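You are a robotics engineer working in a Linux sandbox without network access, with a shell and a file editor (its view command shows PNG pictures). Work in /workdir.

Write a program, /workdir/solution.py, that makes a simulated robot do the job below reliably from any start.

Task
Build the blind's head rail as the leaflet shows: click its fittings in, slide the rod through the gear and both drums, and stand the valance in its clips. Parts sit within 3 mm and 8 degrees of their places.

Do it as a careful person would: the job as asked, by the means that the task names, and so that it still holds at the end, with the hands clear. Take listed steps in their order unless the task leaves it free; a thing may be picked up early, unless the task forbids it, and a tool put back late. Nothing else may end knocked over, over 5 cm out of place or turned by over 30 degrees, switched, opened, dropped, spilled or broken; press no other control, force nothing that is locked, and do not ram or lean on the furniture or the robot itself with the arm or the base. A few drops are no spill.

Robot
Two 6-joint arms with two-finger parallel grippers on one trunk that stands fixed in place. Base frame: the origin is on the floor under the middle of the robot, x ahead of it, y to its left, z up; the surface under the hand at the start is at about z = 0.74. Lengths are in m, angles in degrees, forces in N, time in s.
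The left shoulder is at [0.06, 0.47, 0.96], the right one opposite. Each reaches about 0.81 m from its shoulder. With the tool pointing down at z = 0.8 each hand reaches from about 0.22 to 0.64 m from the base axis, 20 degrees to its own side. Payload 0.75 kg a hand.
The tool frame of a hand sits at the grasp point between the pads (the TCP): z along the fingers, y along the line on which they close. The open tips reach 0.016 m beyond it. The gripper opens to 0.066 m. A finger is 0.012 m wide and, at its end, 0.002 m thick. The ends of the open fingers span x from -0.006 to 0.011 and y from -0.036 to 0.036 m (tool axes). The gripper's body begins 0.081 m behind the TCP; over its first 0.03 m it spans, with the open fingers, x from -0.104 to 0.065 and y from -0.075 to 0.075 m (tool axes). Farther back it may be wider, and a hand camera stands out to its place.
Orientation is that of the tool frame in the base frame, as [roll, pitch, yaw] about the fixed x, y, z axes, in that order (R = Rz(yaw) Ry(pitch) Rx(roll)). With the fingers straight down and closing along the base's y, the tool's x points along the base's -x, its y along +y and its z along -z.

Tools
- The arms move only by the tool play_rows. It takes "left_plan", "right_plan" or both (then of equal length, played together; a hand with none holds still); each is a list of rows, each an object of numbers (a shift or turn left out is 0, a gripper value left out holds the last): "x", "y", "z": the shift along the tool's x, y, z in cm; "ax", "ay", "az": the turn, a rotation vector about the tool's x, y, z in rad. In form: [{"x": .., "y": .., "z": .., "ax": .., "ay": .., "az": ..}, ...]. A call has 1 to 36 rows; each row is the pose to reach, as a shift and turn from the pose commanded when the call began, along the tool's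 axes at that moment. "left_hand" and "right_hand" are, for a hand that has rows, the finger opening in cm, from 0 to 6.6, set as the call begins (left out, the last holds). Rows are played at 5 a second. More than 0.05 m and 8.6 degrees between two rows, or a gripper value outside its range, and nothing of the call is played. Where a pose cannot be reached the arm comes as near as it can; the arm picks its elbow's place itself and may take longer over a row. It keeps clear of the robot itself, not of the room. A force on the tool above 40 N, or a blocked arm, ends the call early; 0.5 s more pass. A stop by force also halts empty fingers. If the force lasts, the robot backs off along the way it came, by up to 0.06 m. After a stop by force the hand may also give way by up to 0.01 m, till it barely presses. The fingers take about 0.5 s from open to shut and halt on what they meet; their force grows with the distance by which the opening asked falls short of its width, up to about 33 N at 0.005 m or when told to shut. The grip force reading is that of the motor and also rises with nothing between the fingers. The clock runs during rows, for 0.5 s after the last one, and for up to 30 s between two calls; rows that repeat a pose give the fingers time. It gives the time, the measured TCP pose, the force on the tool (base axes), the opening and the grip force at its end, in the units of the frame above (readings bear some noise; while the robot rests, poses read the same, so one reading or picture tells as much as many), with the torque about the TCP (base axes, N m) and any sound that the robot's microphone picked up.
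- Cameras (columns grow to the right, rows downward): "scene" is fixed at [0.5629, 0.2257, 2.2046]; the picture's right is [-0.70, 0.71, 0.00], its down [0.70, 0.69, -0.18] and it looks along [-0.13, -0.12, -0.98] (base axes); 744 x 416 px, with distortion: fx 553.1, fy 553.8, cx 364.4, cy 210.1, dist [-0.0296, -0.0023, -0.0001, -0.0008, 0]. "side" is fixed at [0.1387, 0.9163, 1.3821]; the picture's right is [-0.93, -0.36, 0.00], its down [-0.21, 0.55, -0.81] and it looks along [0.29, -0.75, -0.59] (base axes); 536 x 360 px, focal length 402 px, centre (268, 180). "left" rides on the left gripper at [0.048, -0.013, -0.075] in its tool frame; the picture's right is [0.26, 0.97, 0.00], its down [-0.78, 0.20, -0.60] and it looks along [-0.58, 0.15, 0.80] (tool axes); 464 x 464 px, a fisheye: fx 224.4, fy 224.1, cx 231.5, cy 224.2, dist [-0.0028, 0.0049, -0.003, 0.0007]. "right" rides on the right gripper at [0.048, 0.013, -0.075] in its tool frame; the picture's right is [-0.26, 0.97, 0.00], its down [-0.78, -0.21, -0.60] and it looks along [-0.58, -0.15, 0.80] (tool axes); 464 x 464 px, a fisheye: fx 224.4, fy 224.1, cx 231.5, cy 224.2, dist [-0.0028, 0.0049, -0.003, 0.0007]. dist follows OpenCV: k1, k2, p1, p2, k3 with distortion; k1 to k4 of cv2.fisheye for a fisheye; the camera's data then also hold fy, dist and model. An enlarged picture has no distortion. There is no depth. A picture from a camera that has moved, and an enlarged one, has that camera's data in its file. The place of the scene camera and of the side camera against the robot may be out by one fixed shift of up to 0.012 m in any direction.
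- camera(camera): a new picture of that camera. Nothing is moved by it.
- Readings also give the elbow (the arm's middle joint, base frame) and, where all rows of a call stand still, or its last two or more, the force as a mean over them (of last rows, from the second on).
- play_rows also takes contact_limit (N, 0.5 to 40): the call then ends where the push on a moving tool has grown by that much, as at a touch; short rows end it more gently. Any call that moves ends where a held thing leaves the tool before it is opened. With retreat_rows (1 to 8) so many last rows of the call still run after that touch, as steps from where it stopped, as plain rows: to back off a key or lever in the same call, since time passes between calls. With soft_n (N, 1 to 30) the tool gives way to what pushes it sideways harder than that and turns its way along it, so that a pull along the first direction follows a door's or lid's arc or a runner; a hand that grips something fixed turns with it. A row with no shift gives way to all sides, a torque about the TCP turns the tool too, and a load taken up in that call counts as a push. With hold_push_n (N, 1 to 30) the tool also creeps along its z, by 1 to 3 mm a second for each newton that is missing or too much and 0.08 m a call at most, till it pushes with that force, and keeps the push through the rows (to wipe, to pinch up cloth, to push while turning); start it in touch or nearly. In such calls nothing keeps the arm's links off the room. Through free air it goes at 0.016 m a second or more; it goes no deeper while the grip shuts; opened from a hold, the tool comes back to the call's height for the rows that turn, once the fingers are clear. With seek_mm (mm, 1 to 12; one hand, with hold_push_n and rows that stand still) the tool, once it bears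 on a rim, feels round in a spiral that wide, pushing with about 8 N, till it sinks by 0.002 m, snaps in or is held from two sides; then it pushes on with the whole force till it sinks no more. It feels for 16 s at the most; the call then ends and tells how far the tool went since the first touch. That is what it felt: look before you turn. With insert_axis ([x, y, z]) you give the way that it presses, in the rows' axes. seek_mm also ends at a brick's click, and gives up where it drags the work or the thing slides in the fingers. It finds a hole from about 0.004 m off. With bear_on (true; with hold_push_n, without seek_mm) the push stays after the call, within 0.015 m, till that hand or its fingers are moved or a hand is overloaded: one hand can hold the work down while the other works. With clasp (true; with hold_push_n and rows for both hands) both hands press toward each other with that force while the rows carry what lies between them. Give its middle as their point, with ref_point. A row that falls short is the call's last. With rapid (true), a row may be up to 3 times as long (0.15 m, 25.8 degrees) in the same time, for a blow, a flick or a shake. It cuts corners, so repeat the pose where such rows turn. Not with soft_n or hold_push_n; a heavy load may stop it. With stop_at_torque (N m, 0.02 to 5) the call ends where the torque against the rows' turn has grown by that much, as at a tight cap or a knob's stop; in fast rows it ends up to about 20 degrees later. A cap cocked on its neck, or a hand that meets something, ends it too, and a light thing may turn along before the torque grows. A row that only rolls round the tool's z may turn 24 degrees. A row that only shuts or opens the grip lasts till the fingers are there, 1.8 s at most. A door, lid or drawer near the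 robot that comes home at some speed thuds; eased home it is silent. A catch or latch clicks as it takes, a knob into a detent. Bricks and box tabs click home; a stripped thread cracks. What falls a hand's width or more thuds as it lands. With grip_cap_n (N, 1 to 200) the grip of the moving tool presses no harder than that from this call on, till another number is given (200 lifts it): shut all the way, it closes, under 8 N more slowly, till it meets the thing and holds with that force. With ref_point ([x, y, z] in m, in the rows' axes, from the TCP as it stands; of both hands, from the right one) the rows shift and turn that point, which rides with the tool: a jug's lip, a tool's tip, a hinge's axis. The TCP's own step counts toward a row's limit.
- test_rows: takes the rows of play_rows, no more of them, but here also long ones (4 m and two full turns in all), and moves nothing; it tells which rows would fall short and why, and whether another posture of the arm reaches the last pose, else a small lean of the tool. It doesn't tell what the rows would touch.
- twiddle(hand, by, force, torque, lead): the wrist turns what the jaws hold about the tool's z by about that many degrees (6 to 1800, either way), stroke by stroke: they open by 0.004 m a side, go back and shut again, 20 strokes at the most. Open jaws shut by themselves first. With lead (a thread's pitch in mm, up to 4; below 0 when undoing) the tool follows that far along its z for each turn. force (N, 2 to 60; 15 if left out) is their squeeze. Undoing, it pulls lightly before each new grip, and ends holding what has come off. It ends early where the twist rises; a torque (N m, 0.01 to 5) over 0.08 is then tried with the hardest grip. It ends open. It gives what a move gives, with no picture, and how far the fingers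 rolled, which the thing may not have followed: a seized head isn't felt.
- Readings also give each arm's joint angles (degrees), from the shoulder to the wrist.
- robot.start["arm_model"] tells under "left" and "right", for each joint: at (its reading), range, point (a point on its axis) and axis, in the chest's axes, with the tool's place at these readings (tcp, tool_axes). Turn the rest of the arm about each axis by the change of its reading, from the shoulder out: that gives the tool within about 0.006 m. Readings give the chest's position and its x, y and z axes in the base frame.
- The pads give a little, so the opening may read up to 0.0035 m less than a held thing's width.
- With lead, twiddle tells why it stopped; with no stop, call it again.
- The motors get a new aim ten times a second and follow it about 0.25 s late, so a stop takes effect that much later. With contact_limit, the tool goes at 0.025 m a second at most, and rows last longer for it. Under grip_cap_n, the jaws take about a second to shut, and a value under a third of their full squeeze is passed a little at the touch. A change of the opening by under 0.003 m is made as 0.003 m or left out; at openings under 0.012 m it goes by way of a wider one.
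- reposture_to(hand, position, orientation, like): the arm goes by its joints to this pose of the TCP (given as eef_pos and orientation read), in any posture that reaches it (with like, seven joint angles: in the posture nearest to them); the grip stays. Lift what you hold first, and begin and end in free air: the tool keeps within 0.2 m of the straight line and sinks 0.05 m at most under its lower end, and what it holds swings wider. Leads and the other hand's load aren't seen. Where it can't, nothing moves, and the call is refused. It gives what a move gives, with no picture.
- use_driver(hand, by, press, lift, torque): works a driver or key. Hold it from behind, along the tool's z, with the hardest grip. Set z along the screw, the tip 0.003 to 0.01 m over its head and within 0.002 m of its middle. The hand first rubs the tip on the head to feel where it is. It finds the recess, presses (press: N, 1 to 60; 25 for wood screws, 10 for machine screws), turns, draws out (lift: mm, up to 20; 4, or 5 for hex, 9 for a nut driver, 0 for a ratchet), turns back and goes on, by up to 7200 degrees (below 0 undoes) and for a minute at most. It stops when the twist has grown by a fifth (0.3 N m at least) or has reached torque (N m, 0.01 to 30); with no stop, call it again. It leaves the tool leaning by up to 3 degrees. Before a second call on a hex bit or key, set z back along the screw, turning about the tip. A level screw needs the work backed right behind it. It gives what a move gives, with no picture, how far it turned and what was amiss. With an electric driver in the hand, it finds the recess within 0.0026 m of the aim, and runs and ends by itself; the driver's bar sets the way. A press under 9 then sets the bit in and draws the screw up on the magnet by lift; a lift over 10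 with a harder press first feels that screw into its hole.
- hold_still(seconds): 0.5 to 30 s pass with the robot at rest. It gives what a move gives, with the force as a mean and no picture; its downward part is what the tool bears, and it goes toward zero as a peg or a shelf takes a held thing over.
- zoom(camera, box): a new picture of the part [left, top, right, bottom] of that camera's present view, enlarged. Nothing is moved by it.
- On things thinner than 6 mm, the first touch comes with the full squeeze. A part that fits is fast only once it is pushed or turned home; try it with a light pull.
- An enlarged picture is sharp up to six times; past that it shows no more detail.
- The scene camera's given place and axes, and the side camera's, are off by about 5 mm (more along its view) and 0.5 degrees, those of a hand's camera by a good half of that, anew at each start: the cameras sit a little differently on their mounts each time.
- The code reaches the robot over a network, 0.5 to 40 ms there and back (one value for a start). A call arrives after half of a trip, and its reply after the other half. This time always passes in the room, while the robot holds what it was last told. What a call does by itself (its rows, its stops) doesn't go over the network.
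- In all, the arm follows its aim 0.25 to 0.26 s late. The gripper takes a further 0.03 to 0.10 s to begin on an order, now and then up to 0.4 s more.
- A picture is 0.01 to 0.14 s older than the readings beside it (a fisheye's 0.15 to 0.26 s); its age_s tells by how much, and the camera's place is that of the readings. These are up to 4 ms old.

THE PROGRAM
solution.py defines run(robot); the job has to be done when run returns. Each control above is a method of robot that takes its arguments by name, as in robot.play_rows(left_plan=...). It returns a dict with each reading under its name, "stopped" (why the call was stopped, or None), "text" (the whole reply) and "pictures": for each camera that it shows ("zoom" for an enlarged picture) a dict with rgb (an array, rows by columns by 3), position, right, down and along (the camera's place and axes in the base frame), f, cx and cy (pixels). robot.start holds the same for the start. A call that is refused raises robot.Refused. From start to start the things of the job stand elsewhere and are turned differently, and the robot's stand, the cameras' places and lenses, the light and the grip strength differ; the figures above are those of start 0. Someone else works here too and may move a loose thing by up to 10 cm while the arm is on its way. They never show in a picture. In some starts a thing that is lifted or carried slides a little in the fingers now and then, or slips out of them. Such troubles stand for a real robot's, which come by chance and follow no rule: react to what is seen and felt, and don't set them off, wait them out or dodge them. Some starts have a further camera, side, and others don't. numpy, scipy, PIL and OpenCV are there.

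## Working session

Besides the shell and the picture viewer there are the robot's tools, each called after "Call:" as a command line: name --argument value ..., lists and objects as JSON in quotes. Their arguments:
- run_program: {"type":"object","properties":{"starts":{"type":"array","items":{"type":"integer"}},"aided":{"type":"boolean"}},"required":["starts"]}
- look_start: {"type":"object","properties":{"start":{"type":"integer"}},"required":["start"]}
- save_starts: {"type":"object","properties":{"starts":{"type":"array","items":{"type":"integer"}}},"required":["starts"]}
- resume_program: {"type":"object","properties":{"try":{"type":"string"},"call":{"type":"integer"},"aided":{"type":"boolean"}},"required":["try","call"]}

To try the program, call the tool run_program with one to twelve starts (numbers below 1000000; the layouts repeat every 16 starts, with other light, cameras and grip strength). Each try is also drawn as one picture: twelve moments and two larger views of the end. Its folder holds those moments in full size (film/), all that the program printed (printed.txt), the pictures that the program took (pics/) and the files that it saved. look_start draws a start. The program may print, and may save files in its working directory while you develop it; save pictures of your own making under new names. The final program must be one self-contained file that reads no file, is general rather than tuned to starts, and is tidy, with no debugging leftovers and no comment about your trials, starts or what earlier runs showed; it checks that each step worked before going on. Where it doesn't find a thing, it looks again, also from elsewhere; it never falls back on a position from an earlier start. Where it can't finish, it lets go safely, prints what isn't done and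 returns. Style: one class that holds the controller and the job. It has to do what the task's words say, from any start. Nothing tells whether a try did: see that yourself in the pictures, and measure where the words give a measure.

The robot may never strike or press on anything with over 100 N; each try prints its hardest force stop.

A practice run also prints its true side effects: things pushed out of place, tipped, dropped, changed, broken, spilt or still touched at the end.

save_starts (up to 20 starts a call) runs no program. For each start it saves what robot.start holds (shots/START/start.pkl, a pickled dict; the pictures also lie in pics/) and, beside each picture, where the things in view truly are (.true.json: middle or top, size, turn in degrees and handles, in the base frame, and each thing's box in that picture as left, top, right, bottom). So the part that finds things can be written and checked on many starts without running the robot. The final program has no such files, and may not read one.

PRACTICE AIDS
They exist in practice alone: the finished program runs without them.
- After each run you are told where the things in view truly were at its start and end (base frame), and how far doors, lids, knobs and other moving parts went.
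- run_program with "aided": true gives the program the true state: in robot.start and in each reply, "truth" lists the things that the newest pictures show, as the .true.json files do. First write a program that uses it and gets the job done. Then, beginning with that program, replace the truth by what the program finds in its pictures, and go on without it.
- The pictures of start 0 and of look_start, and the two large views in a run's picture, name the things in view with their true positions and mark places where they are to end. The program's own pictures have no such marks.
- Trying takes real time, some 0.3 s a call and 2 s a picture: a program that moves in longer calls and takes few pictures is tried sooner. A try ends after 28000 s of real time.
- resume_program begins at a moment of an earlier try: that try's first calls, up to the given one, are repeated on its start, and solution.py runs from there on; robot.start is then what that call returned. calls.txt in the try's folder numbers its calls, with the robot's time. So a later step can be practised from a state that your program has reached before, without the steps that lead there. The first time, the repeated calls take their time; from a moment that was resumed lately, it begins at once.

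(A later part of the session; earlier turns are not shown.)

```bash
cd /workdir && cat src/e_find.py src/m_class.py
```

```text
# ---------------------------------------------------------------- finding things in a view from above

GRAIN = 0.8 * MM                            # the size of a pixel on the table
WORK_AREA = (0.15, 0.86, -0.46, 0.82)       # x from, x to, y from, y to


def overhead(views, area):
    """Joins pictures from one place, a list of (picture, camera pose), into one that looks straight down."""
    eye = views[0][1][:3, 3]
    xs, ys = np.arange(area[1], area[0], -GRAIN), np.arange(area[3], area[2], -GRAIN)
    grid = np.stack(np.broadcast_arrays(xs[:, None], ys[None], TABLE), -1)
    total, weights = np.zeros(grid.shape, np.float32), np.zeros(grid.shape[:2], np.float32)
    coarse = cv2.resize(grid, None, fx=0.25, fy=0.25, interpolation=cv2.INTER_AREA)
    for picture, camera in views:
        points = apply(inverse(camera), coarse)
        pixels = project(picture, points)
        inside = in_picture(picture, points, pixels, 1).astype(np.uint8)
        weight = np.minimum(cv2.distanceTransform(inside, cv2.DIST_L1, 3), 6) ** 2 * (picture['f'] / 1000) ** 8
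        pixels, weight = (cv2.resize(a.astype(np.float32), None, fx=4, fy=4) for a in (pixels, weight))
        window = np.s_[:min(len(xs), len(weight)), :min(len(ys), weight.shape[1])]
        total[window] += (sample(picture['rgb'], pixels) * weight[..., None])[window]
        weights[window] += weight[window]
    valid = weights > 0
    rgb = total / np.where(valid, weights, 1)[..., None]
    rgb[~valid] = np.median(rgb[::5, ::5][valid[::5, ::5]], axis=0)
    return dict(rgb=rgb, valid=valid, position=eye, right=-Y, down=-X, along=-Z, f=(eye[2] - TABLE) / GRAIN,
                cx=(ys[0] - eye[1]) / GRAIN + 0.5, cy=(xs[0] - eye[0]) / GRAIN + 0.5)


def spot_at(picture, camera, pixel, height):
    """The point on the table under the place, this high above it, that a pixel of a view from above shows."""
    ray = camera[:3, :3] @ (pixel[0] + 0.5 - picture['cx'], pixel[1] + 0.5 - picture['cy'], picture['f'])
    return camera[:3, 3] + ray * (TABLE + height - camera[2, 3]) / ray[2] - height * Z


def silhouette(picture, body, frame, mask=None, value=1):
    """The pixels that a body covers; its pose is given in the camera's frame."""
    mask = np.zeros(picture['rgb'].shape[:2], np.uint8) if mask is None else mask
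    for corners in np.split(project(picture, apply(frame, body.corners)), body.splits):
        cv2.fillConvexPoly(mask, cv2.convexHull(np.rint(np.clip(corners, -4000, 4000) * 8).astype(np.int32)), value, shift=3)
    return mask


def outline_matches(picture, camera, body, frames, reach, cell, others=()):
    """Slides each of these poses over the table, and gives the best place of each with how well its edges match."""
    if ('maps', cell) not in picture:
        maps = direction_maps(prepare(picture), np.s_[:, :], cell)
        maps = cv2.GaussianBlur(cv2.dilate(maps, np.ones((2, 2), np.uint8), anchor=(1, 1)), (0, 0), 0.8)
        picture['maps', cell] = np.ascontiguousarray((maps - 0.5 * cv2.blur(maps, (11, 11))).transpose(2, 0, 1))
    span, back, matches = int(reach / GRAIN / cell), inverse(camera), []
    maps = picture['maps', cell]
    for frame in frames:
        edges = edge_samples(picture, [(body, back @ frame), *others], 0, 3.0, 70)
        if len(edges.points) < 10:
            continue
        pixels, normals, _ = edge_geometry(picture, back @ frame, edges)
        directions = np.rint(np.arctan2(normals[:, 1], normals[:, 0]) * 8 / math.pi).astype(int) % 8
        score = np.zeros((2 * span + 1, 2 * span + 1), np.float32)
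        for (u, v), direction, weight in zip(((pixels + 0.5) / cell + 0.5).astype(int) - span, directions, edges.weight):
            patch = maps[direction, max(v, 0):max(v + 2 * span + 1, 0), max(u, 0):max(u + 2 * span + 1, 0)]
            score[max(-v, 0):max(-v, 0) + patch.shape[0], max(-u, 0):max(-u, 0) + patch.shape[1]] += np.float32(weight) * patch
        v, u = np.unravel_index(score.argmax(), score.shape)
        step = camera[:3, :2] @ (u - span, v - span) * cell * (camera[2, 3] - frame[2, 3] - 0.01) / picture['f']
        matches.append((score.max() / edges.weight.sum(), pose((*step[:2], 0)) @ frame))
    return sorted(matches, key=lambda match: -match[0])


def lying_spread(camera, frame, place, spin, lift=0.1, tilt=0.1):
    """The spread, in the camera's axes, of a pose that may be off along the table (mm, degrees)."""
    return np.kron(np.eye(2), camera[:3, :3].T) @ np.diag(np.array([place, place, lift, tilt, tilt, spin]) * np.repeat([MM, DEG], 3))


def tints(picture):
    """Each pixel's colour against the table's around it."""
    if 'tints' not in picture:
        red, green, blue = np.log(prepare(picture)['smooth'][::2, ::2] + 4).transpose(2, 0, 1)
        colour = np.stack([(red + green + blue) / 3, red - green, blue - green], -1)
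        valid = picture['valid'][::2, ::2]
        small, known = colour[::4, ::4], valid[::4, ::4]
        points = small[known][::7] / (0.25, 0.03, 0.04)
        table = np.broadcast_to(points[np.argmax([(np.abs(points - p).max(1) < 1).sum() for p in points[::20]]) * 20]
                                * (0.25, 0.03, 0.04), small.shape)
        for _ in range(2):
            weight = (known & (np.abs(small - table) < (0.35, 0.06, 0.08)).all(2)).astype(np.float32)[..., None]
            table = ((cv2.GaussianBlur(small * weight, (0, 0), 10) + 0.01 * table)
                     / (cv2.GaussianBlur(weight, (0, 0), 10)[..., None] + 0.01))
        picture['tints'] = (colour - cv2.resize(table.astype(np.float32), colour.shape[1::-1])) * valid[..., None]
    return picture['tints']


def table_area(picture):
    """The pixels, at half the picture's size, within the outline of the table; the floor beside it has another hue."""
    colour = tints(picture)
    plain = (colour[..., 0] > -0.9) & (np.abs(colour[..., 2] - colour[..., 1]) < 0.08) & picture['valid'][::2, ::2]
    plain = cv2.morphologyEx(plain.astype(np.uint8), cv2.MORPH_OPEN, np.ones((15, 15), np.uint8), borderValue=0)
    if plain.any():
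        cv2.fillConvexPoly(plain, cv2.convexHull(cv2.findNonZero(plain)), 1)
    return cv2.dilate(plain, np.ones((3, 3), np.uint8)) > 0


def likeness(picture, kind):
    """How much each pixel, at half the picture's size, has this kind's colour rather than the table's."""
    def distance(shade):
        return cv2.transform(((tints(picture) - shade[:3]) / shade[3:]) ** 2, np.ones((1, 3)))

    if kind.name not in picture:
        own = np.exp(-np.min([distance(shade) for shade in kind.tint], axis=0) / 4)
        picture[kind.name] = own * (1 - np.exp(-distance(np.float32([0, 0, 0, 0.25, 0.04, 0.05])) / 3))
    return picture[kind.name]


def colour_spots(picture, camera, kind, free, most):
    """Places and turns at which a patch of this kind's colour and size stands out from what is around it."""
    field = cv2.resize((likeness(picture, kind) - 0.3 * kind.long) * free, None, fx=0.5, fy=0.5, interpolation=cv2.INTER_AREA)
    middle = np.array(field.shape[::-1]) * 2
    spot = spot_at(picture, camera, middle, 0)
    best, turns = np.zeros_like(field), np.zeros_like(field)
    for yaw in range(-126, -53, 4) if kind.long else range(0, 180, 30):
        shape = silhouette(picture, kind.body, inverse(camera) @ pose(spot) @ turn(Z, yaw) @ kind.rests[0])
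        shape = cv2.resize(shape.astype(np.float32), field.shape[::-1], interpolation=cv2.INTER_AREA)
        ring = cv2.dilate(shape, np.ones((9, 9), np.uint8)) - cv2.dilate(shape, np.ones((3, 3), np.uint8))
        left, top, width, height = cv2.boundingRect(np.vstack([cv2.findNonZero(ring), [[middle // 4]]]).astype(np.int32))
        kernel = (shape / shape.sum() - ring / ring.sum())[top:top + height, left:left + width]
        score = cv2.filter2D(field, -1, kernel, anchor=tuple(int(v) for v in middle // 4 - (left, top)),
                             borderType=cv2.BORDER_CONSTANT)
        turns[score > best], best = yaw, np.maximum(best, score)
    spots = []
    while len(spots) < most and best.max() > 0.08:
        v, u = np.unravel_index(best.argmax(), best.shape)
        spots.append((spot_at(picture, camera, (4 * u + 2, 4 * v + 2), 0), float(turns[v, u])))
        cv2.circle(best, (int(u), int(v)), 9, 0, -1)
    return spots


def near_board(known, point):
    """Whether a small thing at this point may be lying on the board or leaning on it."""
    return any(body is BOARD.body and (np.abs(apply(inverse(frame), point)[:2]) < body.high[:2] + 0.028).all()
               for body, frame in known)


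def sighting(picture, camera, kind, spot, yaw, known, free):
    """The pose near a spot in which this kind of thing explains the picture best, or None."""
    back, best = inverse(camera), None
    others = [(body, back @ frame) for body, frame in known if body is not BOARD.body
              and np.linalg.norm(apply(frame, body.centre) - spot) < body.radius + 0.1]
    yaws = yaw + np.arange(-6, 6.1, 1) if kind.long else range(0, 180 if kind.rolls else 360, 10)
    leaning = not kind.long and near_board(known, spot)
    for rank, rest in enumerate(kind.rests):
        frames = [pose(spot + leaning * 0.003 * Z) @ turn(Z, angle) @ rest for angle in yaws]
        matches = outline_matches(picture, camera, kind.body, frames, 0.06 if kind.long else 0.02, 2, others)
        for match, frame in matches[:6 if leaning else 3]:
            if match < 0.15 or (best and match < 0.8 * best.match):
                break
            spread = lying_spread(camera, frame, 2, 1 if kind.long else 6, *((3, 10) if leaning else ()))
            fit = fit_edges(picture, [(kind.body, back @ frame), *others], 1, spread, leaning or kind.long)
            if fit is not None:
                shape = silhouette(picture, kind.body, fit.frames[0])
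                colour = float(likeness(picture, kind)[(shape[::2, ::2] > 0) & free].sum() / (shape[::2, ::2].sum() + 1))
                merit = math.sqrt(fit.amount[0]) * (fit.found[0] - 0.22) * min(colour / 0.35, 1) * (1 if rank < kind.usual else 0.85)
                if best is None or merit > best.merit:
                    best = Record(kind=kind, frame=camera @ fit.frames[0], found=fit.found[0], colour=colour, merit=merit,
                                  match=match, shape=shape, leaning=leaning)
    return best


def find_things(picture, camera, wanted, known):
    """Looks for the wanted kinds (one entry for each thing) apart from the known things, a list of (body, pose)."""
    wanted, taken = list(wanted), np.zeros(picture['rgb'].shape[:2], np.uint8)
    under, margin = taken.copy(), np.ones((5, 5), np.uint8)
    for body, frame in known:
        silhouette(picture, body, inverse(camera) @ frame, under if body is BOARD.body else taken)
    colour = tints(picture)
    wooden = (cv2.dilate(under, margin)[::2, ::2] > 0) & (colour[..., 1] < 0.2 - 0.17 * colour[..., 0]) & (colour[..., 2] < 0)
    free = ((cv2.dilate(taken, margin) == 0) & picture['valid'])[::2, ::2] & ~wooden & table_area(picture)
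    sightings = [sighting(picture, camera, kind, spot, yaw, known, free) for kind in {id(kind): kind for kind in wanted}.values()
                 for spot, yaw in colour_spots(picture, camera, kind, free, 2 if kind.long else 6)]
    found = []
    for seen in sorted(filter(None, sightings), key=lambda seen: -seen.merit):
        fresh = (seen.shape > taken).sum() > 0.6 * seen.shape.sum()
        if fresh and seen.merit > 1.2 and any(kind is seen.kind for kind in wanted):
            wanted.pop([kind is seen.kind for kind in wanted].index(True))
            taken |= seen.shape
            found.append(seen)
    return found


# ---------------------------------------------------------------- the job

DOUBT_UNITS = np.repeat([MM, DEG], 3)
JOINT_PLAY = np.array([0.04, 0.04, 0.05, 0.08, 0.08, 0.1]) * DEG
ARM_DOUBT = np.concatenate([np.array([1.6, 0.8, 0.8, 3, 3, 3]) * DEG, JOINT_PLAY, (3, 3, 3, 0.3, 0.3, 0) * DOUBT_UNITS])
FEELERS = [(0, 0), (0, 0), (1, 0), (-1, 0), (0, 1), (0, -1)]        # where to aim, try after try, at a gap
# A view is: metres along the rail, reach, height, and the hand's roll, pitch and spin.
CALIBRATION_VIEWS = [(-0.2, 0.42, 0.24, 0, 0, 0), (0, 0.52, 0.19, -20, -15, -130), (-0.1, 0.36, 0.17, 20, -25, -40),
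                     (-0.25, 0.5, 0.16, 15, 10, 60), (-0.05, 0.45, 0.18, -15, -20, 150)]


class HeadRailJob:
    """Drives both arms, keeps track of where everything is, and builds the head rail."""

    def __init__(self, robot):
        self.robot, self.clicks = robot, 0
        self.covariance, self.nodes = np.zeros((0, 0)), []
        self.arms = [Record(name=name, side=side, at=self.grow(ARM_DOUBT), errors=np.zeros(18), joints=np.zeros(6),
                            chain=arm_chain(robot.start['arm_model'][name], robot.start['chest position']),
                            drag=FRICTION.copy(), opening=OPEN, held=None, gripped=0, parked=False, bearing=False,
                            finger_views=0, lens=robot.start['pictures'][name])
                     for name, side in (('left', 1), ('right', -1))]
        self.read(robot.start)
        for arm in self.arms:
            mount = inverse(arm.reading) @ camera_pose(robot.start['pictures'][arm.name])
            arm.camera = self.add_node(mount, arm, (3, 3, 3, 0.3, 0.3, 0.3))
        self.scene = self.add_node(pose(robot.start['pictures']['scene']['position'], np.array([-Y, -X, -Z]).T), None,
                                   (7, 7, 10, 0.5, 0.5, 0.5))
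        self.things = [self.add_node(pose((0.35, 0.15, TABLE)), None, np.zeros(6), kind=kind, lost=True, step=None)
                       for kind in [RAIL, BOARD, REST, LEAFLET, ROD, VALANCE, *FITTINGS] for _ in range(kind.count)]
        self.rail = self.thing_of(RAIL)

    # ------------------------------------------------------------ driving the arms

    def read(self, reply):
        """Takes in a reply's readings; the joint angles are sharpened by the finer reading of the tool's pose."""
        weight = np.array([1 / (0.05 * MM)] * 3 + [1 / (0.04 * DEG)] * 3)
        for arm in self.arms:
            if arm.name + '_eef_pos' in reply:
                axes = Rotation.from_euler('xyz', reply[arm.name + '_orientation'], degrees=True).as_matrix()
                arm.reading = pose(reply[arm.name + '_eef_pos'], axes)
                q = np.array(reply[arm.name + '_joint angles'])[USED_JOINTS] * arm.chain.signs * DEG
                rates = joint_rates(arm.chain, q, arm.reading[:3, 3]) * weight[:, None]
                miss = gap(arm.reading, forward(arm.chain, q)) * weight
                self.note_joints(arm, q + np.linalg.solve(rates.T @ rates + np.eye(6) * weight[3] ** 2, rates.T @ miss))
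                arm.width = reply[arm.name + '_grip_width']
        heard = ' '.join(line for line in reply['text'].splitlines() if line.startswith('heard'))
        self.clicks += heard.count('snap') - heard.count('pop')
        return reply

    def take_over(self, arm):
        """Sets the arm's aim to where it stands, so that the commanded pose is known again."""
        arm.aim = arm.joints - sag(arm.chain, arm.joints)
        arm.command, like = forward(arm.chain, arm.aim), np.zeros(7)
        like[USED_JOINTS] = arm.aim * arm.chain.signs / DEG
        angles = Rotation.from_matrix(arm.command[:3, :3]).as_euler('xyz', degrees=True)
        try:
            self.read(self.robot.reposture_to(hand=arm.name, position=arm.command[:3, 3].tolist(),
                                              orientation=angles.tolist(), like=like.tolist()))
        except self.robot.Refused:
            arm.aim, arm.command = arm.joints, arm.reading

    def play(self, arm, aims, opening=None):
        """Sends the motors through these joint aims. Raises RuntimeError if the robot stops on the way."""
        steps, aim, command = [], arm.aim, arm.command
        for goal in aims:
            goal = np.clip(goal, arm.chain.low + 0.3 * DEG, arm.chain.high - 0.3 * DEG)
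            count = 1
            while True:
                between = [aim + (goal - aim) * (k + 1) / count for k in range(count)]
                frames = [forward(arm.chain, q) for q in between]
                moves = np.array([gap(b, a) for a, b in zip([command] + frames, frames)])
                excess = max(np.linalg.norm(moves[:, :3], axis=1).max() / 0.04,
                             np.linalg.norm(moves[:, 3:], axis=1).max() / (8 * DEG),
                             np.abs(goal - aim).max() / count / (10 * DEG))
                if excess <= 1:
                    break
                count = math.ceil(count * excess)
            steps += zip(between, frames)
            aim, command = goal, frames[-1]
        if opening is not None:
            arm.opening = min(max(opening, 0.0), OPEN)
        while steps:
            rows, back = [], inverse(arm.command)
            while steps and len(rows) < 36:
                step = gap(back @ steps[0][1], np.eye(4))
                if np.linalg.norm(step[3:]) > 165 * DEG:
                    break
                rows.append(dict(zip(('x', 'y', 'z', 'ax', 'ay', 'az'), (step * (100, 100, 100, 1, 1, 1)).tolist())))
                arm.aim, arm.command = steps.pop(0)
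            order = {arm.name + '_plan': rows}
            if opening is not None:
                order[arm.name + '_hand'], opening = float(100 * arm.opening), None
            stopped = self.read(self.robot.play_rows(**order))['stopped']
            if stopped:
                if 'left the tool' in stopped:
                    arm.gripped = math.inf
                self.take_over(arm)
                raise RuntimeError(f'the {arm.name} arm was stopped: {stopped}')

    def follow(self, arm, path, opening=None, rest=1):
        """Moves through these joint readings, with each aim set ahead by the joint's friction and sag."""
        aims, before, lead, arm.bearing = [], arm.joints, np.zeros(6), False
        for q in path:
            lead = np.clip(lead + 8 * (q - before), -FRICTION, arm.drag)
            aims.append(q + lead - sag(arm.chain, q))
            before = q
        self.play(arm, aims + aims[-1:] * rest + [aims[-1] - lead], opening)

    def trace(self, arm, tools, point=None, opening=None):
        """Moves the tool through these poses, with most care for one of its points.

        The big joints stick, so those that would hardly move are left at rest and the wrist makes up for them.
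        """
        path, start = self.joints_for(arm, np.array(tools)), arm.joints
        rates = joint_rates(arm.chain, path[-1], apply(tools[-1], TIP[:3, 3] if point is None else point))
        idle = (np.arange(6) < 3) & (np.abs(path - start).max(0) * np.linalg.norm(rates[:3], axis=0) < 2 * MM)
        rates *= np.array([1, 1, 0.4, 0.03, 0.03, 0.1])[:, None]
        path[:, ~idle] += (path - start)[:, idle] @ (np.linalg.pinv(rates[:, ~idle]) @ rates[:, idle]).T
        path[:, idle] = start[idle]
        self.follow(arm, path, opening)
        if path[-1, 1] - start[1] > 1.5 * DEG and abs(path[-1, 1] - arm.joints[1]) < 0.45 * DEG:
            arm.drag[1] = np.clip(arm.drag[1] + 0.5 * (path[-1, 1] - arm.joints[1]), 0.4 * DEG, DEG)

    def glide(self, arm, tool, step=12 * MM, point=None, opening=None):
        """Moves the tool straight to this pose, by this much in each row and gently at the end."""
        here = self.place(arm)
        way = gap(tool, here)
        count = math.ceil(max(np.linalg.norm(way[:3]) / step, np.linalg.norm(way[3:]) / (5 * DEG), 1))
        self.trace(arm, [nudge(here, way * share) for share in (*(np.arange(1, count) / count), 1 - 0.3 / count, 1)], point, opening)

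    def sink(self, arm, tool, step, point=None):
        """Lines the tool up over this pose, then lowers it plumb into it."""
        for _ in range(3):
            height = gap(self.place(arm), tool)[2]
            miss = self.joints_for(arm, pose(height * Z) @ tool) - arm.joints
            if np.abs(miss[[0, 2]] * (0.5, 0.4)).max() < 1.5 * MM and abs(miss[5]) < DEG:
                break
            self.trace(arm, [pose(height * Z) @ tool], point)
        heights = np.linspace(height, 0, math.ceil(abs(height) / step) + 1)
        self.trace(arm, [pose(up * Z) @ tool for up in heights], point)

    def set_fingers(self, arm, opening):
        self.play(arm, [arm.aim] * 3, opening)

    def bear_down(self, arm, force, point):
        """Builds up this downward force at a point, from where the arm stands. It stays till the arm is moved."""
        start = arm.joints - sag(arm.chain, arm.joints)
        torques = -force * joint_rates(arm.chain, arm.joints, point)[2]
        self.play(arm, [start + GIVE * torques * min(k / 5, 1) for k in range(1, 8)])
        arm.bearing = True

    def ease(self, arm):
        self.follow(arm, [arm.joints], rest=0)
```

```bash
cd /workdir && cat src/n_know.py src/o_see.py
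```

```text
    # ------------------------------------------------------------ knowing where things are
    #
    # One Kalman filter holds the arms' joint errors, the cameras' places and the things' poses. Cameras and things
    # are nodes: each has a frame in its parent, which is the room (None), an arm's tool or another thing.

    def grow(self, spreads):
        """Adds independent errors to the filter and gives the index of the first."""
        at = len(self.covariance)
        self.covariance = np.pad(self.covariance, (0, len(spreads)))
        self.covariance[at:, at:] = np.diag(np.square(spreads))
        return at

    def add_node(self, frame, parent, doubt, **more):
        self.nodes.append(Record(at=self.grow(doubt * DOUBT_UNITS), frame=frame, parent=parent, **more))
        return self.nodes[-1]

    def loosen(self, node, doubt, pivot=None):
        """Allows for an unseen movement of this size: mm and degrees, in the parent's axes, about the pivot."""
        span, spread = slice(node.at, node.at + 6), np.diag(doubt * DOUBT_UNITS)
        if pivot is not None:
            spread[:3] += cross_matrix(pivot - node.frame[:3, 3]) @ spread[3:]
        self.covariance[span, span] += spread @ spread.T

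    def note_joints(self, arm, q):
        """Takes new joint readings. A joint that has moved has taken up its play anew."""
        kept = np.exp(-np.abs(q - arm.joints) / (3 * DEG))
        offsets, play, foot = np.split(arm.at + np.arange(15), [6, 12])
        arm.errors[6:12] *= kept
        self.covariance[play] *= kept[:, None]
        self.covariance[:, play] *= kept
        self.covariance[play, play] += (1 - kept ** 2) * JOINT_PLAY ** 2
        self.covariance[offsets, offsets] += np.abs(q - arm.joints) * (0.03 * DEG) ** 2
        self.covariance[foot, foot] += np.abs(q - arm.joints)[:5].sum() * (0.2 * MM) ** 2
        arm.joints = q

    @staticmethod
    def footing(arm):
        """How the whole arm stands apart from where it is said to."""
        return nudge(pose(arm.chain.shoulder), arm.errors[12:]) @ pose(-arm.chain.shoulder)

    def tool_at(self, arm, q):
        """Where the tool truly is at these joint readings."""
        return self.footing(arm) @ forward(arm.chain, q + arm.errors[:6] + arm.errors[6:12])

    def joints_for(self, arm, tools):
        """The joint readings at which the tool truly has these poses."""
        return solve_joints(arm.chain, inverse(self.footing(arm)) @ tools) - arm.errors[:6] - arm.errors[6:12]

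    def place(self, node):
        if node is None:
            return np.eye(4)
        if node in self.arms:
            return self.tool_at(node, node.joints)
        return self.place(node.parent) @ node.frame

    def rates(self, node, point):
        """How the filter's errors nudge a frame at this point that rides on the node."""
        out = np.zeros((6, len(self.covariance)))
        while node is not None and node not in self.arms:
            if node.at is not None:
                parent = self.place(node.parent)
                out[:, node.at:node.at + 6] = np.kron(np.eye(2), parent[:3, :3])
                out[:3, node.at + 3:node.at + 6] = cross_matrix(apply(parent, node.frame[:3, 3]) - point) @ parent[:3, :3]
            node = node.parent
        if node is not None:
            out[:, node.at:node.at + 12] = np.tile(joint_rates(node.chain, node.joints + node.errors[:6], point), 2)
            out[:, node.at + 12:node.at + 18] = np.eye(6)
            out[:3, node.at + 15:node.at + 18] = cross_matrix(node.chain.shoulder - point)
        return out

    def relative_rates(self, node, other):
        """How the filter's errors nudge the node as seen from the other one."""
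        point = self.place(node)[:3, 3]
        return np.kron(np.eye(2), self.place(other)[:3, :3].T) @ (self.rates(node, point) - self.rates(other, point))

    def relative(self, node, other):
        return inverse(self.place(other)) @ self.place(node)

    def thing_of(self, kind):
        return next(thing for thing in self.things if thing.kind is kind)

    def middle_of(self, thing):
        return apply(self.place(thing), thing.kind.body.centre)

    def restate(self, thing, parent, frame, doubt, rates=None):
        """Gives the thing this pose in the parent; its errors are rates @ the filter's errors, plus the doubt."""
        span = slice(thing.at, thing.at + 6)
        rates = np.zeros((6, len(self.covariance))) if rates is None else rates
        thing.frame, thing.parent = frame, parent
        self.covariance[span] = rates @ self.covariance
        self.covariance[:, span] = self.covariance @ rates.T
        self.loosen(thing, doubt)

    def attach(self, thing, parent, doubt):
        """From now on the thing rides on this parent."""
        self.restate(thing, parent, self.relative(thing, parent), doubt, self.relative_rates(thing, parent))

    def sighted(self, thing, camera, frame, doubt):
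        """The camera has shown the thing lying on the table in this pose, so the camera's errors are in it."""
        middle = apply(frame, thing.kind.body.centre)
        ray, keep = middle - self.place(camera)[:3, 3], np.diag([1.0, 1, 1, 0, 0, 1])
        keep[:3, 2] -= ray / ray[2]
        self.restate(thing, None, frame, doubt, keep @ self.rates(camera, middle))

    def update(self, rates, information, pull):
        """Takes in a measurement of rates @ errors, given by its information and its pull."""
        spread = self.covariance @ rates.T
        gain = spread @ np.linalg.inv(np.eye(len(rates)) + information @ rates @ spread)
        step = gain @ pull
        self.covariance -= gain @ information @ spread.T
        self.covariance = (self.covariance + self.covariance.T) / 2
        for arm in self.arms:
            arm.errors += step[arm.at:arm.at + 18]
        for node in self.nodes:
            node.frame = nudge(node.frame, step[node.at:node.at + 6])

    # ------------------------------------------------------------ measuring in pictures

    def fingers(self, arm):
        return [Record(side=side, at=None, parent=arm, frame=pose(side * arm.width / 2 * Y), kind=Record(body=body))
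                for side, body in zip((1, -1), FINGERS)]

    def screens(self, camera, but=()):
        """All that may hide a thing from this camera, as (body, pose in the room)."""
        found = [(thing.kind.body, self.place(thing)) for thing in self.things if thing not in but and not thing.lost]
        for arm in self.arms:
            if camera.parent is arm:
                found.append((PALM, self.place(arm)))
                for finger, root in zip(self.fingers(arm), FINGER_ROOTS):
                    found += [(body, self.place(finger)) for body in (root, finger.kind.body)
                              if all(body is not thing.kind.body for thing in but)]
        return found + [(PLATFORM, np.eye(4))]

    def fit(self, picture, camera, things):
        """Fits these things together to the picture, within what the filter allows. Nothing is learnt yet."""
        back = inverse(self.place(camera))
        rates = np.vstack([self.relative_rates(thing, camera) for thing in things])
        floor = np.concatenate([np.repeat([0.12 * MM + 0.0006 * np.linalg.norm(self.relative(thing, camera)[:3, 3]),
                                           0.1 * MM / thing.kind.body.radius], 3) for thing in things]) ** 2
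        sizes, axes = np.linalg.eigh(1.5 * rates @ self.covariance @ rates.T + np.diag(floor))
        items = [(thing.kind.body, back @ self.place(thing)) for thing in things]
        fit = fit_edges(picture, items + [(body, back @ frame) for body, frame in self.screens(camera, things)],
                        len(things), axes * np.sqrt(sizes))
        if fit is not None:
            fit.rates, fit.floor = rates, floor
            fit.step = np.concatenate([gap(frame, item[1]) for frame, item in zip(fit.frames, items)])
        return fit

    def learn(self, fit, good):
        """Takes the fitted poses of the good things into the filter."""
        used = np.repeat(good, 6)
        information = fit.information * np.outer(used, used)
        soften = np.linalg.inv(np.eye(len(used)) + information * fit.floor)
        self.update(fit.rates, soften @ information, soften @ (fit.gradient * used + information @ fit.step))

    def in_view(self, picture, camera, thing):
        """How many pixels of this thing's edges the picture should show."""
        back = inverse(self.place(camera))
        items = [(thing.kind.body, self.place(thing))] + self.screens(camera, [thing])
        return 5 * edge_samples(picture, [(body, back @ frame) for body, frame in items], 0, 5.0, 400).weight.sum()

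    def measure(self, picture, camera, things, least=0.3):
        """Measures these things together. Tells for each whether the picture shows it where it is expected."""
        fit = self.fit(picture, camera, things)
        if fit is None:
            return np.zeros(len(things), bool)
        good = (fit.found > least) & (fit.amount > 15)
        self.learn(fit, good)
        for thing, found in zip(things, fit.found):
            thing.found = found
        return good

    # ------------------------------------------------------------ looking

    def snap(self, camera, box=None):
        if box is None:
            return self.read(self.robot.camera(camera=camera))['pictures'][camera]
        return self.read(self.robot.zoom(camera=camera, box=[int(side) for side in box]))['pictures']['zoom']

    def close_up(self, arm, middle):
        """An enlarged picture from the hand's camera around this point."""
        point, size = apply(inverse(self.place(arm.camera)), middle), np.array(arm.lens['rgb'].shape[1::-1])
        part = size * np.clip(0.12 / np.linalg.norm(point), 0.2, 0.5)
        corner = np.clip(project(arm.lens, point) - part / 2, 0, size - part)
        return self.snap(arm.name, (*corner, *(corner + part)))

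    def look(self, arm, things, middle=None, more=3, least=0.3):
        """Measures these things, and some around them, with the hand's camera; enlarged if a middle is given."""
        picture = self.snap(arm.name) if middle is None else self.close_up(arm, middle)
        if not arm.held and arm.finger_views < 12:
            arm.finger_views += 1
            self.measure(picture, arm.camera, self.fingers(arm))
        others = [thing for thing in self.things if thing not in things and not thing.lost and thing.kind is not LEAFLET]
        shown = np.array([self.in_view(picture, arm.camera, thing) for thing in others])
        together = things + [others[k] for k in np.argsort(-shown)[:more] if shown[k] > 80]
        for thing in things:
            behind = [other for other in together if other is not thing and other.kind.long and thing.parent in self.arms]
            self.notice_shift(self.without(picture, arm.camera, behind), arm.camera, thing)
        return self.measure(picture, arm.camera, together, least)[:len(things)] if together else []

    def without(self, picture, camera, things):
        """The picture with the edges of these things dulled, so that they aren't taken for another's."""
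        fit, faint = self.fit(picture, camera, things) if things else None, prepare(picture)['faint'].copy()
        for frame, edges in zip(fit.frames, fit.samples) if fit else ():
            strokes = project(picture, apply(frame, edges.points[:, None] + edges.along[:, None] * [[-2 * MM], [2 * MM]]))
            cv2.polylines(faint, list(np.rint(strokes).astype(np.int32)), False, 300, 3)
        return dict(picture, faint=faint)

    def notice_shift(self, picture, camera, thing):
        """Lets the thing's pose go if the picture shows it clearly better some way off: slid in the fingers, or pushed."""
        expected, before = self.fit(picture, camera, [thing]), self.covariance.copy()
        if expected is None or expected.amount[0] < 25:
            return
        spin = 0.2 / thing.kind.body.radius
        if thing.parent in self.arms:
            self.loosen(thing, (3, 0.2, 3, 0.5, 4 + spin / 2, 0.5), TIP[:3, 3])
        else:
            self.loosen(thing, (5, 5, 0, 0, 0, spin))
        moved = self.fit(picture, camera, [thing])
        if moved is not None and moved.found[0] > max(expected.found[0] + 0.08, 0.35) and moved.amount[0] > 0.7 * expected.amount[0]:
            self.learn(moved, [True])
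        else:
            self.covariance = before

    def calibrate(self, arm):
        """Looks at the work from several sides, which shows how far the arm is from its readings."""
        for along, reach, height, roll, pitch, spin in CALIBRATION_VIEWS:
            facing = self.viewpoint(arm, apply(self.place(self.rail), (along * arm.side, 0, 0)), reach, height)
            self.go_to(arm, facing @ turn(Y, pitch) @ turn(X, -roll) @ turn(Z, spin))
            self.look(arm, [], more=10)

    # ------------------------------------------------------------ searching

    @staticmethod
    def viewpoint(arm, point, reach=0.55, height=0.15):
        """The pose in which the hand looks down on this point past its fingers, or toward it if it is out of reach."""
        x, y, _ = point - arm.chain.shoulder
        return (pose((*arm.chain.shoulder[:2], TABLE + height)) @ turn(Z, math.atan2(y, x) / DEG)
                @ pose(np.clip(math.hypot(x, y) + 0.03, 0.25, reach) * X) @ DOWN)

    def hover_over(self, point):
        """Brings the nearer hand's camera over this point, and gives that arm."""
        arm = self.arms[int(point[1] < 0)]
        self.go_to(arm, self.viewpoint(arm, point), None if arm.held else OPEN)
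        return arm

    def scene_view(self, area):
        """The table from above, with this area of it taken in enlarged pictures."""
        whole = self.snap('scene')
        camera, size = camera_pose(whole), np.array(whole['rgb'].shape[1::-1])
        pixels = project(whole, apply(inverse(camera), box(np.arange(*area[:2], 0.01), np.arange(*area[2:], 0.01), (TABLE + 0.01,))))
        pixels, pictures = pixels[((pixels > 0) & (pixels < size)).all(1)], [whole]
        tile = size * min(GRAIN * whole['f'] / (camera[2, 3] - TABLE), 1)

        def corners(values, k):
            count = math.ceil((np.ptp(values) + 6) / (tile[k] - 6))
            return np.clip(np.linspace(values.min() - 3, values.max() + 3 - tile[k], count), 0, size[k] - tile[k])

        for top in corners(pixels[:, 1], 1) if len(pixels) else ():
            for left in corners(pixels[np.abs(pixels[:, 1] - top - tile[1] / 2) <= tile[1] / 2 + 4, 0], 0):
                pictures.append(self.snap('scene', (left, top, left + tile[0], top + tile[1])))
        return overhead([(picture, camera_pose(picture)) for picture in pictures], WORK_AREA)

    def take_note(self, thing, seen, camera):
        """Takes over a sighting. Of the poses that look alike, the one nearest to the thing's last is meant."""
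        doubt = (2, 2, 3, 8, 8, 3) if seen.leaning else (2, 1, 0.1, 0.1, 0.1, 0.3) if seen.kind.long else (0.8, 0.8, 0.1, 0.1, 0.1, 2)
        twin = max(thing.kind.twins if thing.kind is PLATE else LEVEL,
                   key=lambda twin: np.trace((inverse(self.place(thing)) @ seen.frame @ twin)[:3, :3]))
        self.sighted(thing, camera, seen.frame @ twin, doubt)
        thing.lost = False

    def refind(self, view, things, hidden):
        """Finds these things anew in the scene camera's view. Those that it doesn't show are left as they were."""
        things, known = list(things), self.obstacles(things + hidden)
        sightings = find_things(view, self.place(self.scene), [thing.kind for thing in things], known)
        pairs = [(np.linalg.norm(self.middle_of(thing) - apply(seen.frame, seen.kind.body.centre)), seen, thing)
                 for seen in sightings for thing in things if thing.kind is seen.kind]
        while pairs:
            distance, seen, thing = min(pairs, key=lambda pair: pair[0])
            pairs = [pair for pair in pairs if pair[1] is not seen and pair[2] is not thing]
            if thing.lost or (0.008 < distance < 0.15 and seen.merit > 1.8):
                self.take_note(thing, seen, self.scene)

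    def survey(self):
        """Takes both arms out of the way and finds all loose things with the scene camera, the large ones first."""
        for arm in self.arms:
            self.park(arm)
        view, rest = self.scene_view((0.17, 0.78, -0.42, 0.8)), self.thing_of(REST)
        first = rest.lost
        self.refind(view, [self.rail, self.thing_of(BOARD), rest], self.things)
        for kind, frame in ON_REST if first and not rest.lost else ():
            self.restate(self.thing_of(kind), rest, frame, (1.5, 1.5, 0.3, 0.1, 0.2, 0.4))
            self.thing_of(kind).lost = False
        small = [thing for thing in self.things if thing.kind in FITTINGS and (thing.parent is None or thing.lost)]
        self.refind(view, [thing for thing in self.things if thing.lost and thing.kind in (LEAFLET, ROD, VALANCE)], small)
        self.refind(view, small, [])

    def inspect(self, thing, spot):
        """Looks closely for the thing around this spot, in whatever way it may lie. Tells whether it is there."""
        arm, thing.lost = self.hover_over(spot), True
        self.look(arm, [])
        camera, reach = self.place(arm.camera), 0.12 + thing.kind.body.radius
        view = overhead([(self.snap(arm.name), camera), (self.close_up(arm, spot), camera)],
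                        (spot[0] - reach, spot[0] + reach, spot[1] - reach, spot[1] + reach))
        for seen in find_things(view, camera_pose(view), [thing.kind], self.screens(arm.camera)):
            self.take_note(thing, seen, arm.camera)
            thing.lost = not self.look(arm, [thing], self.middle_of(thing), least=0.38)[0]
        return not thing.lost

    def search(self, thing):
        """Looks for a lost thing where it was last, then where the scene camera shows it, then all over the table."""
        last = self.middle_of(thing) * (1, 1, 0) + TABLE * Z
        if self.inspect(thing, last):
            return
        self.survey()
        if not thing.lost and self.inspect(thing, self.middle_of(thing)):
            return
        spots = box((0.3, 0.46, 0.62), np.arange(-0.3, 0.6, 0.175), (TABLE,))
        if not any(self.inspect(thing, spot) for spot in spots[np.argsort(np.linalg.norm(spots - last, axis=1))]):
            raise RuntimeError(f'the {thing.kind.name} is nowhere to be seen')
```

```bash
cd /workdir && cat src/p_plan.py src/q_moves.py
```

```text
    # ------------------------------------------------------------ planning

    def obstacles(self, but=()):
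        return [(thing.kind.body, self.place(thing)) for thing in self.things
                if thing not in but and not thing.lost] + [(PLATFORM, np.eye(4))]

    def posture_cost(self, arm, tools):
        """What it costs to bring the tool to these poses from above."""
        lean = np.arccos(np.clip(-tools[..., 2, 2], -1, 1)) / (45 * DEG)
        return (np.maximum(*(strain(arm.chain, self.joints_for(arm, shift(z=up) @ tools)) for up in (0, 70)))
                + 0.6 * lean ** 2 + np.where(np.abs(tools[..., 2, 1]) < 0.36, 8 * tools[..., 2, 1] ** 2, np.inf))

    @staticmethod
    def opening_for(tool, width, obstacles, own, least):
        """The best opening with which to come down around a thing or to leave it, and what its tightness costs."""
        shut, best = hand_room(tool, width, obstacles), (np.inf, width)
        for slack in (16 * MM, 10 * MM, 6 * MM, 3.5 * MM):
            opening = min(max(width + slack, 0.0125), OPEN)
            if shut > 0.3 * MM and slack >= least:
                room = min(shut, hand_room(tool, opening, obstacles))
                around = min(hand_room(shift(z=up) @ tool, opening, [own]) for up in (0, 8, 16))
                if min(room, around) > 0.3 * MM:
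                    tight = (max(1 - room / (4 * MM), 0) ** 2 * 1.5 + max(1 - around / least, 0) ** 2)
                    best = min(best, (tight - slack, opening))
        return best

    def table_grid(self, step):
        """Points just above the table, as far as it is known from what stood on it."""
        edges = ConvexHull(self.table_marks[self.table_marks[:, 2] < TABLE + 0.01, :2]).equations
        grid = box(np.arange(*WORK_AREA[:2], step), np.arange(*WORK_AREA[2:], step), (TABLE + 0.003,))
        return grid[(grid[:, :2] @ edges[:, :2].T + edges[:, 2]).max(1) < -0.03]

    def free_spots(self, thing, most=24):
        """Places on the table where there is room to put this small thing down."""
        others, grid, spots = self.obstacles([thing]), self.table_grid(0.01), []
        room = np.minimum(clearance(grid, others, 0.08), clearance(grid + 0.015 * Z, others, 0.08))
        room -= thing.kind.body.radius + 0.004
        while len(spots) < most and room.max() > 0:
            spots.append(grid[np.argmax(room - 0.01 * np.linalg.norm(grid - self.place(self.rail)[:3, 3], axis=1) - (room <= 0))])
            room[np.linalg.norm(grid - spots[-1], axis=1) < 0.05] = -1
        return np.array(spots).reshape(-1, 3) * (1, 1, 0) + TABLE * Z

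    def stations(self, thing):
        """Poses in which the thing can wait for a new grip: one list for each of its rests, then those on the board's fin."""
        spots, board = self.free_spots(thing), self.thing_of(BOARD)
        lying = [[pose(spot) @ turn(Z, yaw) @ rest for spot in spots for yaw in range(0, 360, 20)]
                 for rest in thing.kind.rests[:thing.kind.steady]]
        hanging = [self.place(board) @ frame for frame in ON_FIN if thing.kind is CLIP and not board.lost]
        others = self.obstacles([thing, board])
        return [*lying, [frame for frame in hanging if clearance(apply(frame, thing.kind.body.corners), others).min() > 0.008]]

    def ways_to_hold(self, thing, rough):
        """The thing's tools, widths, costs and twists: of its proper grips, then of twisted ones or of the one it is in."""
        ways = [thing.kind.grips]
        if thing.parent in self.arms:
            twist = np.cross(Y, thing.frame[:3, np.argmax(np.abs(thing.frame[1, :3]))])
            ways.append(Record(tools=[inverse(thing.frame)], widths=[thing.parent.gripped], costs=[0], twists=[twist]))
        elif rough:
            more = twisted(thing.kind.grips)
            near = np.isfinite([self.posture_cost(arm, self.place(thing) @ more.tools) for arm in self.arms]).any(0)
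            ways.append(Record(**{key: values[near] for key, values in vars(more).items()}))
        return [np.concatenate([getattr(way, key) for way in ways]) for key in ('tools', 'widths', 'costs', 'twists')]

    def plan(self, thing, goals, detours=False, rough=False):
        """The first leg of the cheapest way to bring the thing into one of these poses, or None.

        With detours, a way may put the thing down a few times, to turn it over or to pass it to the other hand.
        A hold is an arm with a grip at a station, which is a pose of the thing; station 0 is where the thing is now.
        """
        kind, holder = thing.kind, thing.parent if thing.parent in self.arms else None
        tools, widths, costs, twists = self.ways_to_hold(thing, rough)
        square = np.linalg.norm(twists, axis=1) < (20 if kind.long else 7.5) * DEG
        groups = [[self.place(thing)], goals, *(self.stations(thing) if detours else [[]])]
        stations, holds, first = np.array([frame for frames in groups for frame in frames]), [], 0
        for frames in filter(len, groups):
            room = np.array([[hand_room(frames[0] @ tool, width, [], care) for care in (1, 2.5)] for tool, width in zip(tools, widths)])
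            usable = np.flatnonzero((room[:, 0] > MM) & (square | (frames is not goals and frames is not groups[-1])))
            extra = costs / 2 + np.maximum(-room[:, 1], 0) / (4 * MM) + 0.5 * (frames is groups[-1])
            for side, arm in enumerate(self.arms):
                cost = self.posture_cost(arm, np.array(frames)[:, None] @ tools[usable]) + extra[usable]
                at, grip = np.nonzero(np.isfinite(cost))
                holds.append(np.array([first + at, 2 * usable[grip] + side, cost[at, grip]]))
            first += len(frames)
        holds = np.hstack(holds)
        if holder:
            holds = np.column_stack([(0, 2 * len(tools) - 2 + self.arms.index(holder), 0), holds[:, holds[0] > 0]])
        at, grip, cost = holds[0].astype(int), holds[1].astype(int), holds[2]
        final, hangs = (at > 0) & (at <= len(goals)), at >= len(stations) - len(groups[-1])
        obstacles, openings = self.obstacles([thing]), {0: None} if holder else {}

        def examine(k):
            frame, way = stations[at[k]], grip[k] // 2
            tight, openings[k] = self.opening_for(frame @ tools[way], widths[way], obstacles, (kind.body, frame),
                                                  (3 if final[k] else 5) * MM)
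            cost[k] += tight

        def cheapest(values, keys):
            return np.flatnonzero(keys)[np.argmin(values[keys])]

        for k in np.flatnonzero(at <= len(goals))[bool(holder):] if detours else ():
            examine(k)
        for _ in range(2000):
            taken, legs = np.where(at == 0, cost, np.inf), []
            for _ in range(4 if detours else 1):
                by_grip, by_station = np.full(2 * len(tools), np.inf), np.full(len(stations), np.inf)
                np.minimum.at(by_grip, grip, taken)
                put = by_grip[grip] + cost
                legs.append((taken, put))
                np.minimum.at(by_station, at, np.where(at > len(goals), put, np.inf))
                taken = by_station[at] + cost + 1.5
            totals = [put[final].min(initial=np.inf) for _, put in legs]
            if not np.isfinite(min(totals)):
                return None
            way, ends = [], final
            for taken, put in legs[np.argmin(totals)::-1]:
                way.insert(0, cheapest(put, ends))
                way.insert(0, cheapest(taken, grip == grip[way[0]]))
                ends = at == at[way[0]]
            fresh = [k for k in way if k not in openings]
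            if not fresh:
                (pick, put), used = way[:2], grip[way[0]] // 2
                return Record(arm=self.arms[grip[pick] % 2], grip=tools[used], width=widths[used], twist=twists[used],
                              opening=openings[pick], frame=stations[at[put]], release=openings[put], final=final[put],
                              hangs=hangs[put], cost=min(totals), legs=len(way) // 2,
                              sweep=np.vstack([hand_points(stations[at[k]] @ tools[grip[k] // 2], openings[k] or 0) for k in way]))
            for k in set(fresh):
                examine(k)
        return None

    def next_leg(self, thing, goals):
        direct = self.plan(thing, goals)
        if direct and direct.cost < 2.5:
            return direct
        return self.plan(thing, goals, True) or (None if thing.parent in self.arms else self.plan(thing, goals, True, True))

    def in_the_way(self, thing, goals):
        """The loose things that keep this one from its goals, and the points that the hand would sweep without them."""
        loose = [other for other in self.things if other.kind in (*FITTINGS, VALANCE) and other.step is None
                 and other is not thing and not other.lost]
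        for other in loose:
            other.lost = True
        leg = self.next_leg(thing, goals)
        for other in loose:
            other.lost = False
        if leg is None:
            return [], None
        rooms = [clearance(leg.sweep, [(other.kind.body, self.place(other))], 0.03).min() for other in loose]
        return [loose[k] for k in np.argsort(rooms) if rooms[k] < 0.025], leg.sweep

    def places_aside(self, thing, sweep):
        """Poses on the table in which this loose thing is out of the hand's sweep."""
        if thing.kind is VALANCE:
            return self.standing_places(thing)
        up = self.place(thing)[2, :3]
        rest = max(thing.kind.rests[:thing.kind.steady], key=lambda rest: max(rest[2, :3] @ twin[:3, :3] @ up for twin in thing.kind.twins))
        return [pose(spot) @ turn(Z, yaw) @ rest for spot in self.free_spots(thing, 60) for yaw in range(0, 360, 20)
                if np.linalg.norm((sweep - spot)[:, :2], axis=1).min() > 0.05]

    def rail_move(self):
        """A short way along the table that brings the rail's seats better within reach, or None if none is needed."""
        rail, others = self.place(self.rail), self.obstacles([self.rail])
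        seats = apply(rail, [step.seat[:3, 3] for step in STEPS if step.kind in (GEAR, LOCK, CRADLE)])
        outline = apply(rail, box(np.linspace(-0.222, 0.222, 75), (-0.028, -0.014, 0, 0.014, 0.028), (0.004,)))

        def stretch(move):
            reach = np.min([np.linalg.norm((seats + move - arm.chain.shoulder)[:, :2], axis=1) for arm in self.arms], axis=0)
            return np.linalg.norm(np.maximum(reach - 0.6, 0)) + 0.1 * np.linalg.norm(move)

        def rooms(move):
            return np.array([clearance(outline + move, [other], 0.022).min() for other in others])

        here = np.zeros(3)
        for move in sorted(box(np.arange(-0.04, 0.001, 0.004), np.arange(-0.04, 0.041, 0.004), (0,)), key=stretch):
            if stretch(move) < stretch(here) - 0.012 and np.linalg.norm(move) <= 0.04 and (rooms(move) > rooms(here) - MM).all():
                return move
        return None

    def standing_places(self, valance):
        """Poses in which the valance stands free on the table, as far from other things as can be."""
        others, grid = self.obstacles([valance]), self.table_grid(0.02)
        line = box(np.linspace(-0.225, 0.225, 31), (0,), (0.003, 0.03, 0.05))
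        frames = [pose((x, y, TABLE)) @ turn(Z, yaw) for x, y, _ in grid for yaw in range(0, 180, 15)]
        frames = [frame for frame in frames if np.isfinite(self.posture_cost(self.arms[0], frame @ shift(z=45) @ DOWN))]
        rooms = [clearance(apply(frame, line), others, 0.07).min() for frame in frames]
        return [frames[k] for k in np.argsort(rooms)[::-1][:40] if rooms[k] > max(max(rooms) - 0.015, 0.015)]

    # ------------------------------------------------------------ moving about

    def other(self, arm):
        return self.arms[arm.side > 0]

    def moving_points(self, arm, tool):
        """Points on the hand and on what it holds, with the tool in this pose."""
        points = hand_points(tool, arm.width)
        if arm.held:
            body = arm.held.kind.body
            points = np.vstack([points, apply(tool @ arm.held.frame, np.vstack([body.corners, body.points[::12]]))])
        return points

    def raised(self, arm, tool):
        """This pose of the tool, lifted to the cruising height."""
        return pose(max(CRUISE - self.moving_points(arm, tool)[:, 2].min(), 0) * Z) @ tool

    def travel(self, arm, goal, opening=None):
        """Swings the arm to these joint readings, with the shoulder lifted wherever the way would be too low."""
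        if arm.bearing or self.moving_points(arm, self.place(arm))[:, 2].min() < CRUISE - 0.012:
            self.rise(arm)
        way, obstacles = goal - arm.joints, self.obstacles([arm.held])
        count = math.ceil(np.abs(way / (np.array([3.2, 3.2, 4, 6, 6, 6.5]) * DEG)).max()) + 2
        shares = np.cumsum(np.minimum(np.minimum(np.arange(count), np.arange(count)[::-1]) + 1, 3))
        path, lifts = arm.joints + way * (shares / shares[-1])[:, None], np.zeros(count)

        def spare(q):
            points = self.moving_points(arm, self.tool_at(arm, q))
            return min(points[:, 2].min() - CRUISE + 0.005, clearance(points, obstacles, 0.03).min() - 0.02)

        least = min(spare(arm.joints), spare(goal), 0) - MM
        for k, q in enumerate(path[:-1]):
            while lifts[k] < 40 * DEG and spare(q - lifts[k] * np.eye(6)[1]) < least:
                lifts[k] += DEG
        path[:-1, 1] -= np.maximum(lifts - 1.5 * DEG * np.abs(np.arange(count) - np.arange(count)[:, None]), 0).max(1)[:-1]
        arm.parked = False
        self.follow(arm, path, opening, rest=2)

    def park(self, arm):
        if not arm.parked:
            self.travel(arm, np.array([75 * arm.side, -30, 115, 0, 95, 0]) * DEG, None if arm.held else OPEN)
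            arm.parked = True

    def go_to(self, arm, tool, opening=None, alone=True):
        """Brings the tool over this pose, at least at the cruising height; if alone, with the other arm out of the way."""
        if alone:
            self.park(self.other(arm))
        self.travel(arm, self.joints_for(arm, self.raised(arm, tool)), opening)

    # ------------------------------------------------------------ picking up and putting down

    def rise(self, arm):
        self.glide(arm, self.raised(arm, self.place(arm)), 9 * MM)

    @staticmethod
    def holds(arm):
        return arm.width > max(0.4 * arm.gripped, MM)

    def take_hold(self, arm, thing, tool, width, twist=0 * Z):
        """Comes down around the thing to this pose and shuts the fingers. The thing then rides on the tool."""
        over = apply(self.place(thing), thing.kind.body.corners)[:, 2].max() - hand_points(tool, arm.opening)[:, 2].min()
        self.glide(arm, pose((over + 0.004) * Z) @ tool)
        self.sink(arm, tool, 7 * MM)
        if np.linalg.norm(gap(tool @ TIP, self.place(arm) @ TIP)[:3]) > 1.5 * MM:
            self.glide(arm, tool)
        opening, askew = arm.opening, np.linalg.norm(twist)
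        self.set_fingers(arm, 0)
        if not (width - 0.012 * askew) * math.cos(askew) - 4.5 * MM < arm.width < width + 2 * MM + 0.012 * askew:
            self.set_fingers(arm, opening)
            thing.lost = True
            raise RuntimeError(f'the fingers missed the {thing.kind.name}')
        arm.held, arm.gripped = thing, arm.width
        arm.way_back = Record(arm=arm, frame=self.place(thing), release=opening)
        settled = gap(inverse(self.place(arm) @ TIP) @ tool @ TIP, np.eye(4)) * (1, 0, 1, 0, 1, 0) + (0, 0, 0, *(0.7 * twist))
        self.restate(thing, arm, nudge(TIP, settled) @ inverse(tool @ TIP) @ self.place(thing), (0, 0, 0, *(0.4 * twist / DEG)))
        self.loosen(thing, (0.8, 0.3, 0.8, 1, 0.5, 0.4) if thing.kind.long else (1.2, 0.3, 1.2, 1, 4, 1), TIP[:3, 3])

    def grasp(self, thing, leg):
        self.go_to(leg.arm, self.place(thing) @ leg.grip, leg.opening)
        if not self.look(leg.arm, [thing], None if thing.kind.long else self.middle_of(thing))[0]:
            thing.lost = True
            raise RuntimeError(f'the {thing.kind.name} is not where it was')
        self.take_hold(leg.arm, thing, self.place(thing) @ leg.grip, leg.width, leg.twist)

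    def check_hold(self, arm):
        if not self.holds(arm):
            raise RuntimeError(f'the {arm.held.kind.name} has slipped from the fingers')

    def pick(self, thing, leg):
        self.grasp(thing, leg)
        self.rise(leg.arm)
        self.check_hold(leg.arm)
        self.look(leg.arm, [thing], None if thing.kind.long else apply(self.place(leg.arm), TIP[:3, 3]), 0)

    def let_go(self, arm, opening):
        self.set_fingers(arm, opening)
        arm.held = None

    def put_down(self, thing, leg):
        arm = leg.arm
        self.go_to(arm, leg.frame @ inverse(thing.frame))
        self.check_hold(arm)
        self.look(arm, [thing], apply(self.place(arm), TIP[:3, 3]))
        tool = leg.frame @ inverse(thing.frame)
        self.glide(arm, shift(z=25 if thing.kind.long else 8) @ tool)
        self.sink(arm, shift(z=-1.5) @ tool, 4 * MM)
        self.let_go(arm, leg.release)
        self.sighted(thing, arm.camera, leg.frame, (1.5, 1.5, 0.1, 0.1, 0.1, 0.1 / thing.kind.body.radius))
        self.rise(arm)

    def recover(self):
        """After a trouble: lifts the hands, notes what has left them, and puts back what they still hold."""
        for arm in self.arms:
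            if arm.held and not self.holds(arm):
                self.attach(arm.held, None, np.zeros(6))
                arm.held.lost, arm.held = True, None
            self.rise(arm)
        for arm in self.arms:
            if arm.held:
                self.put_down(arm.held, arm.way_back)
```

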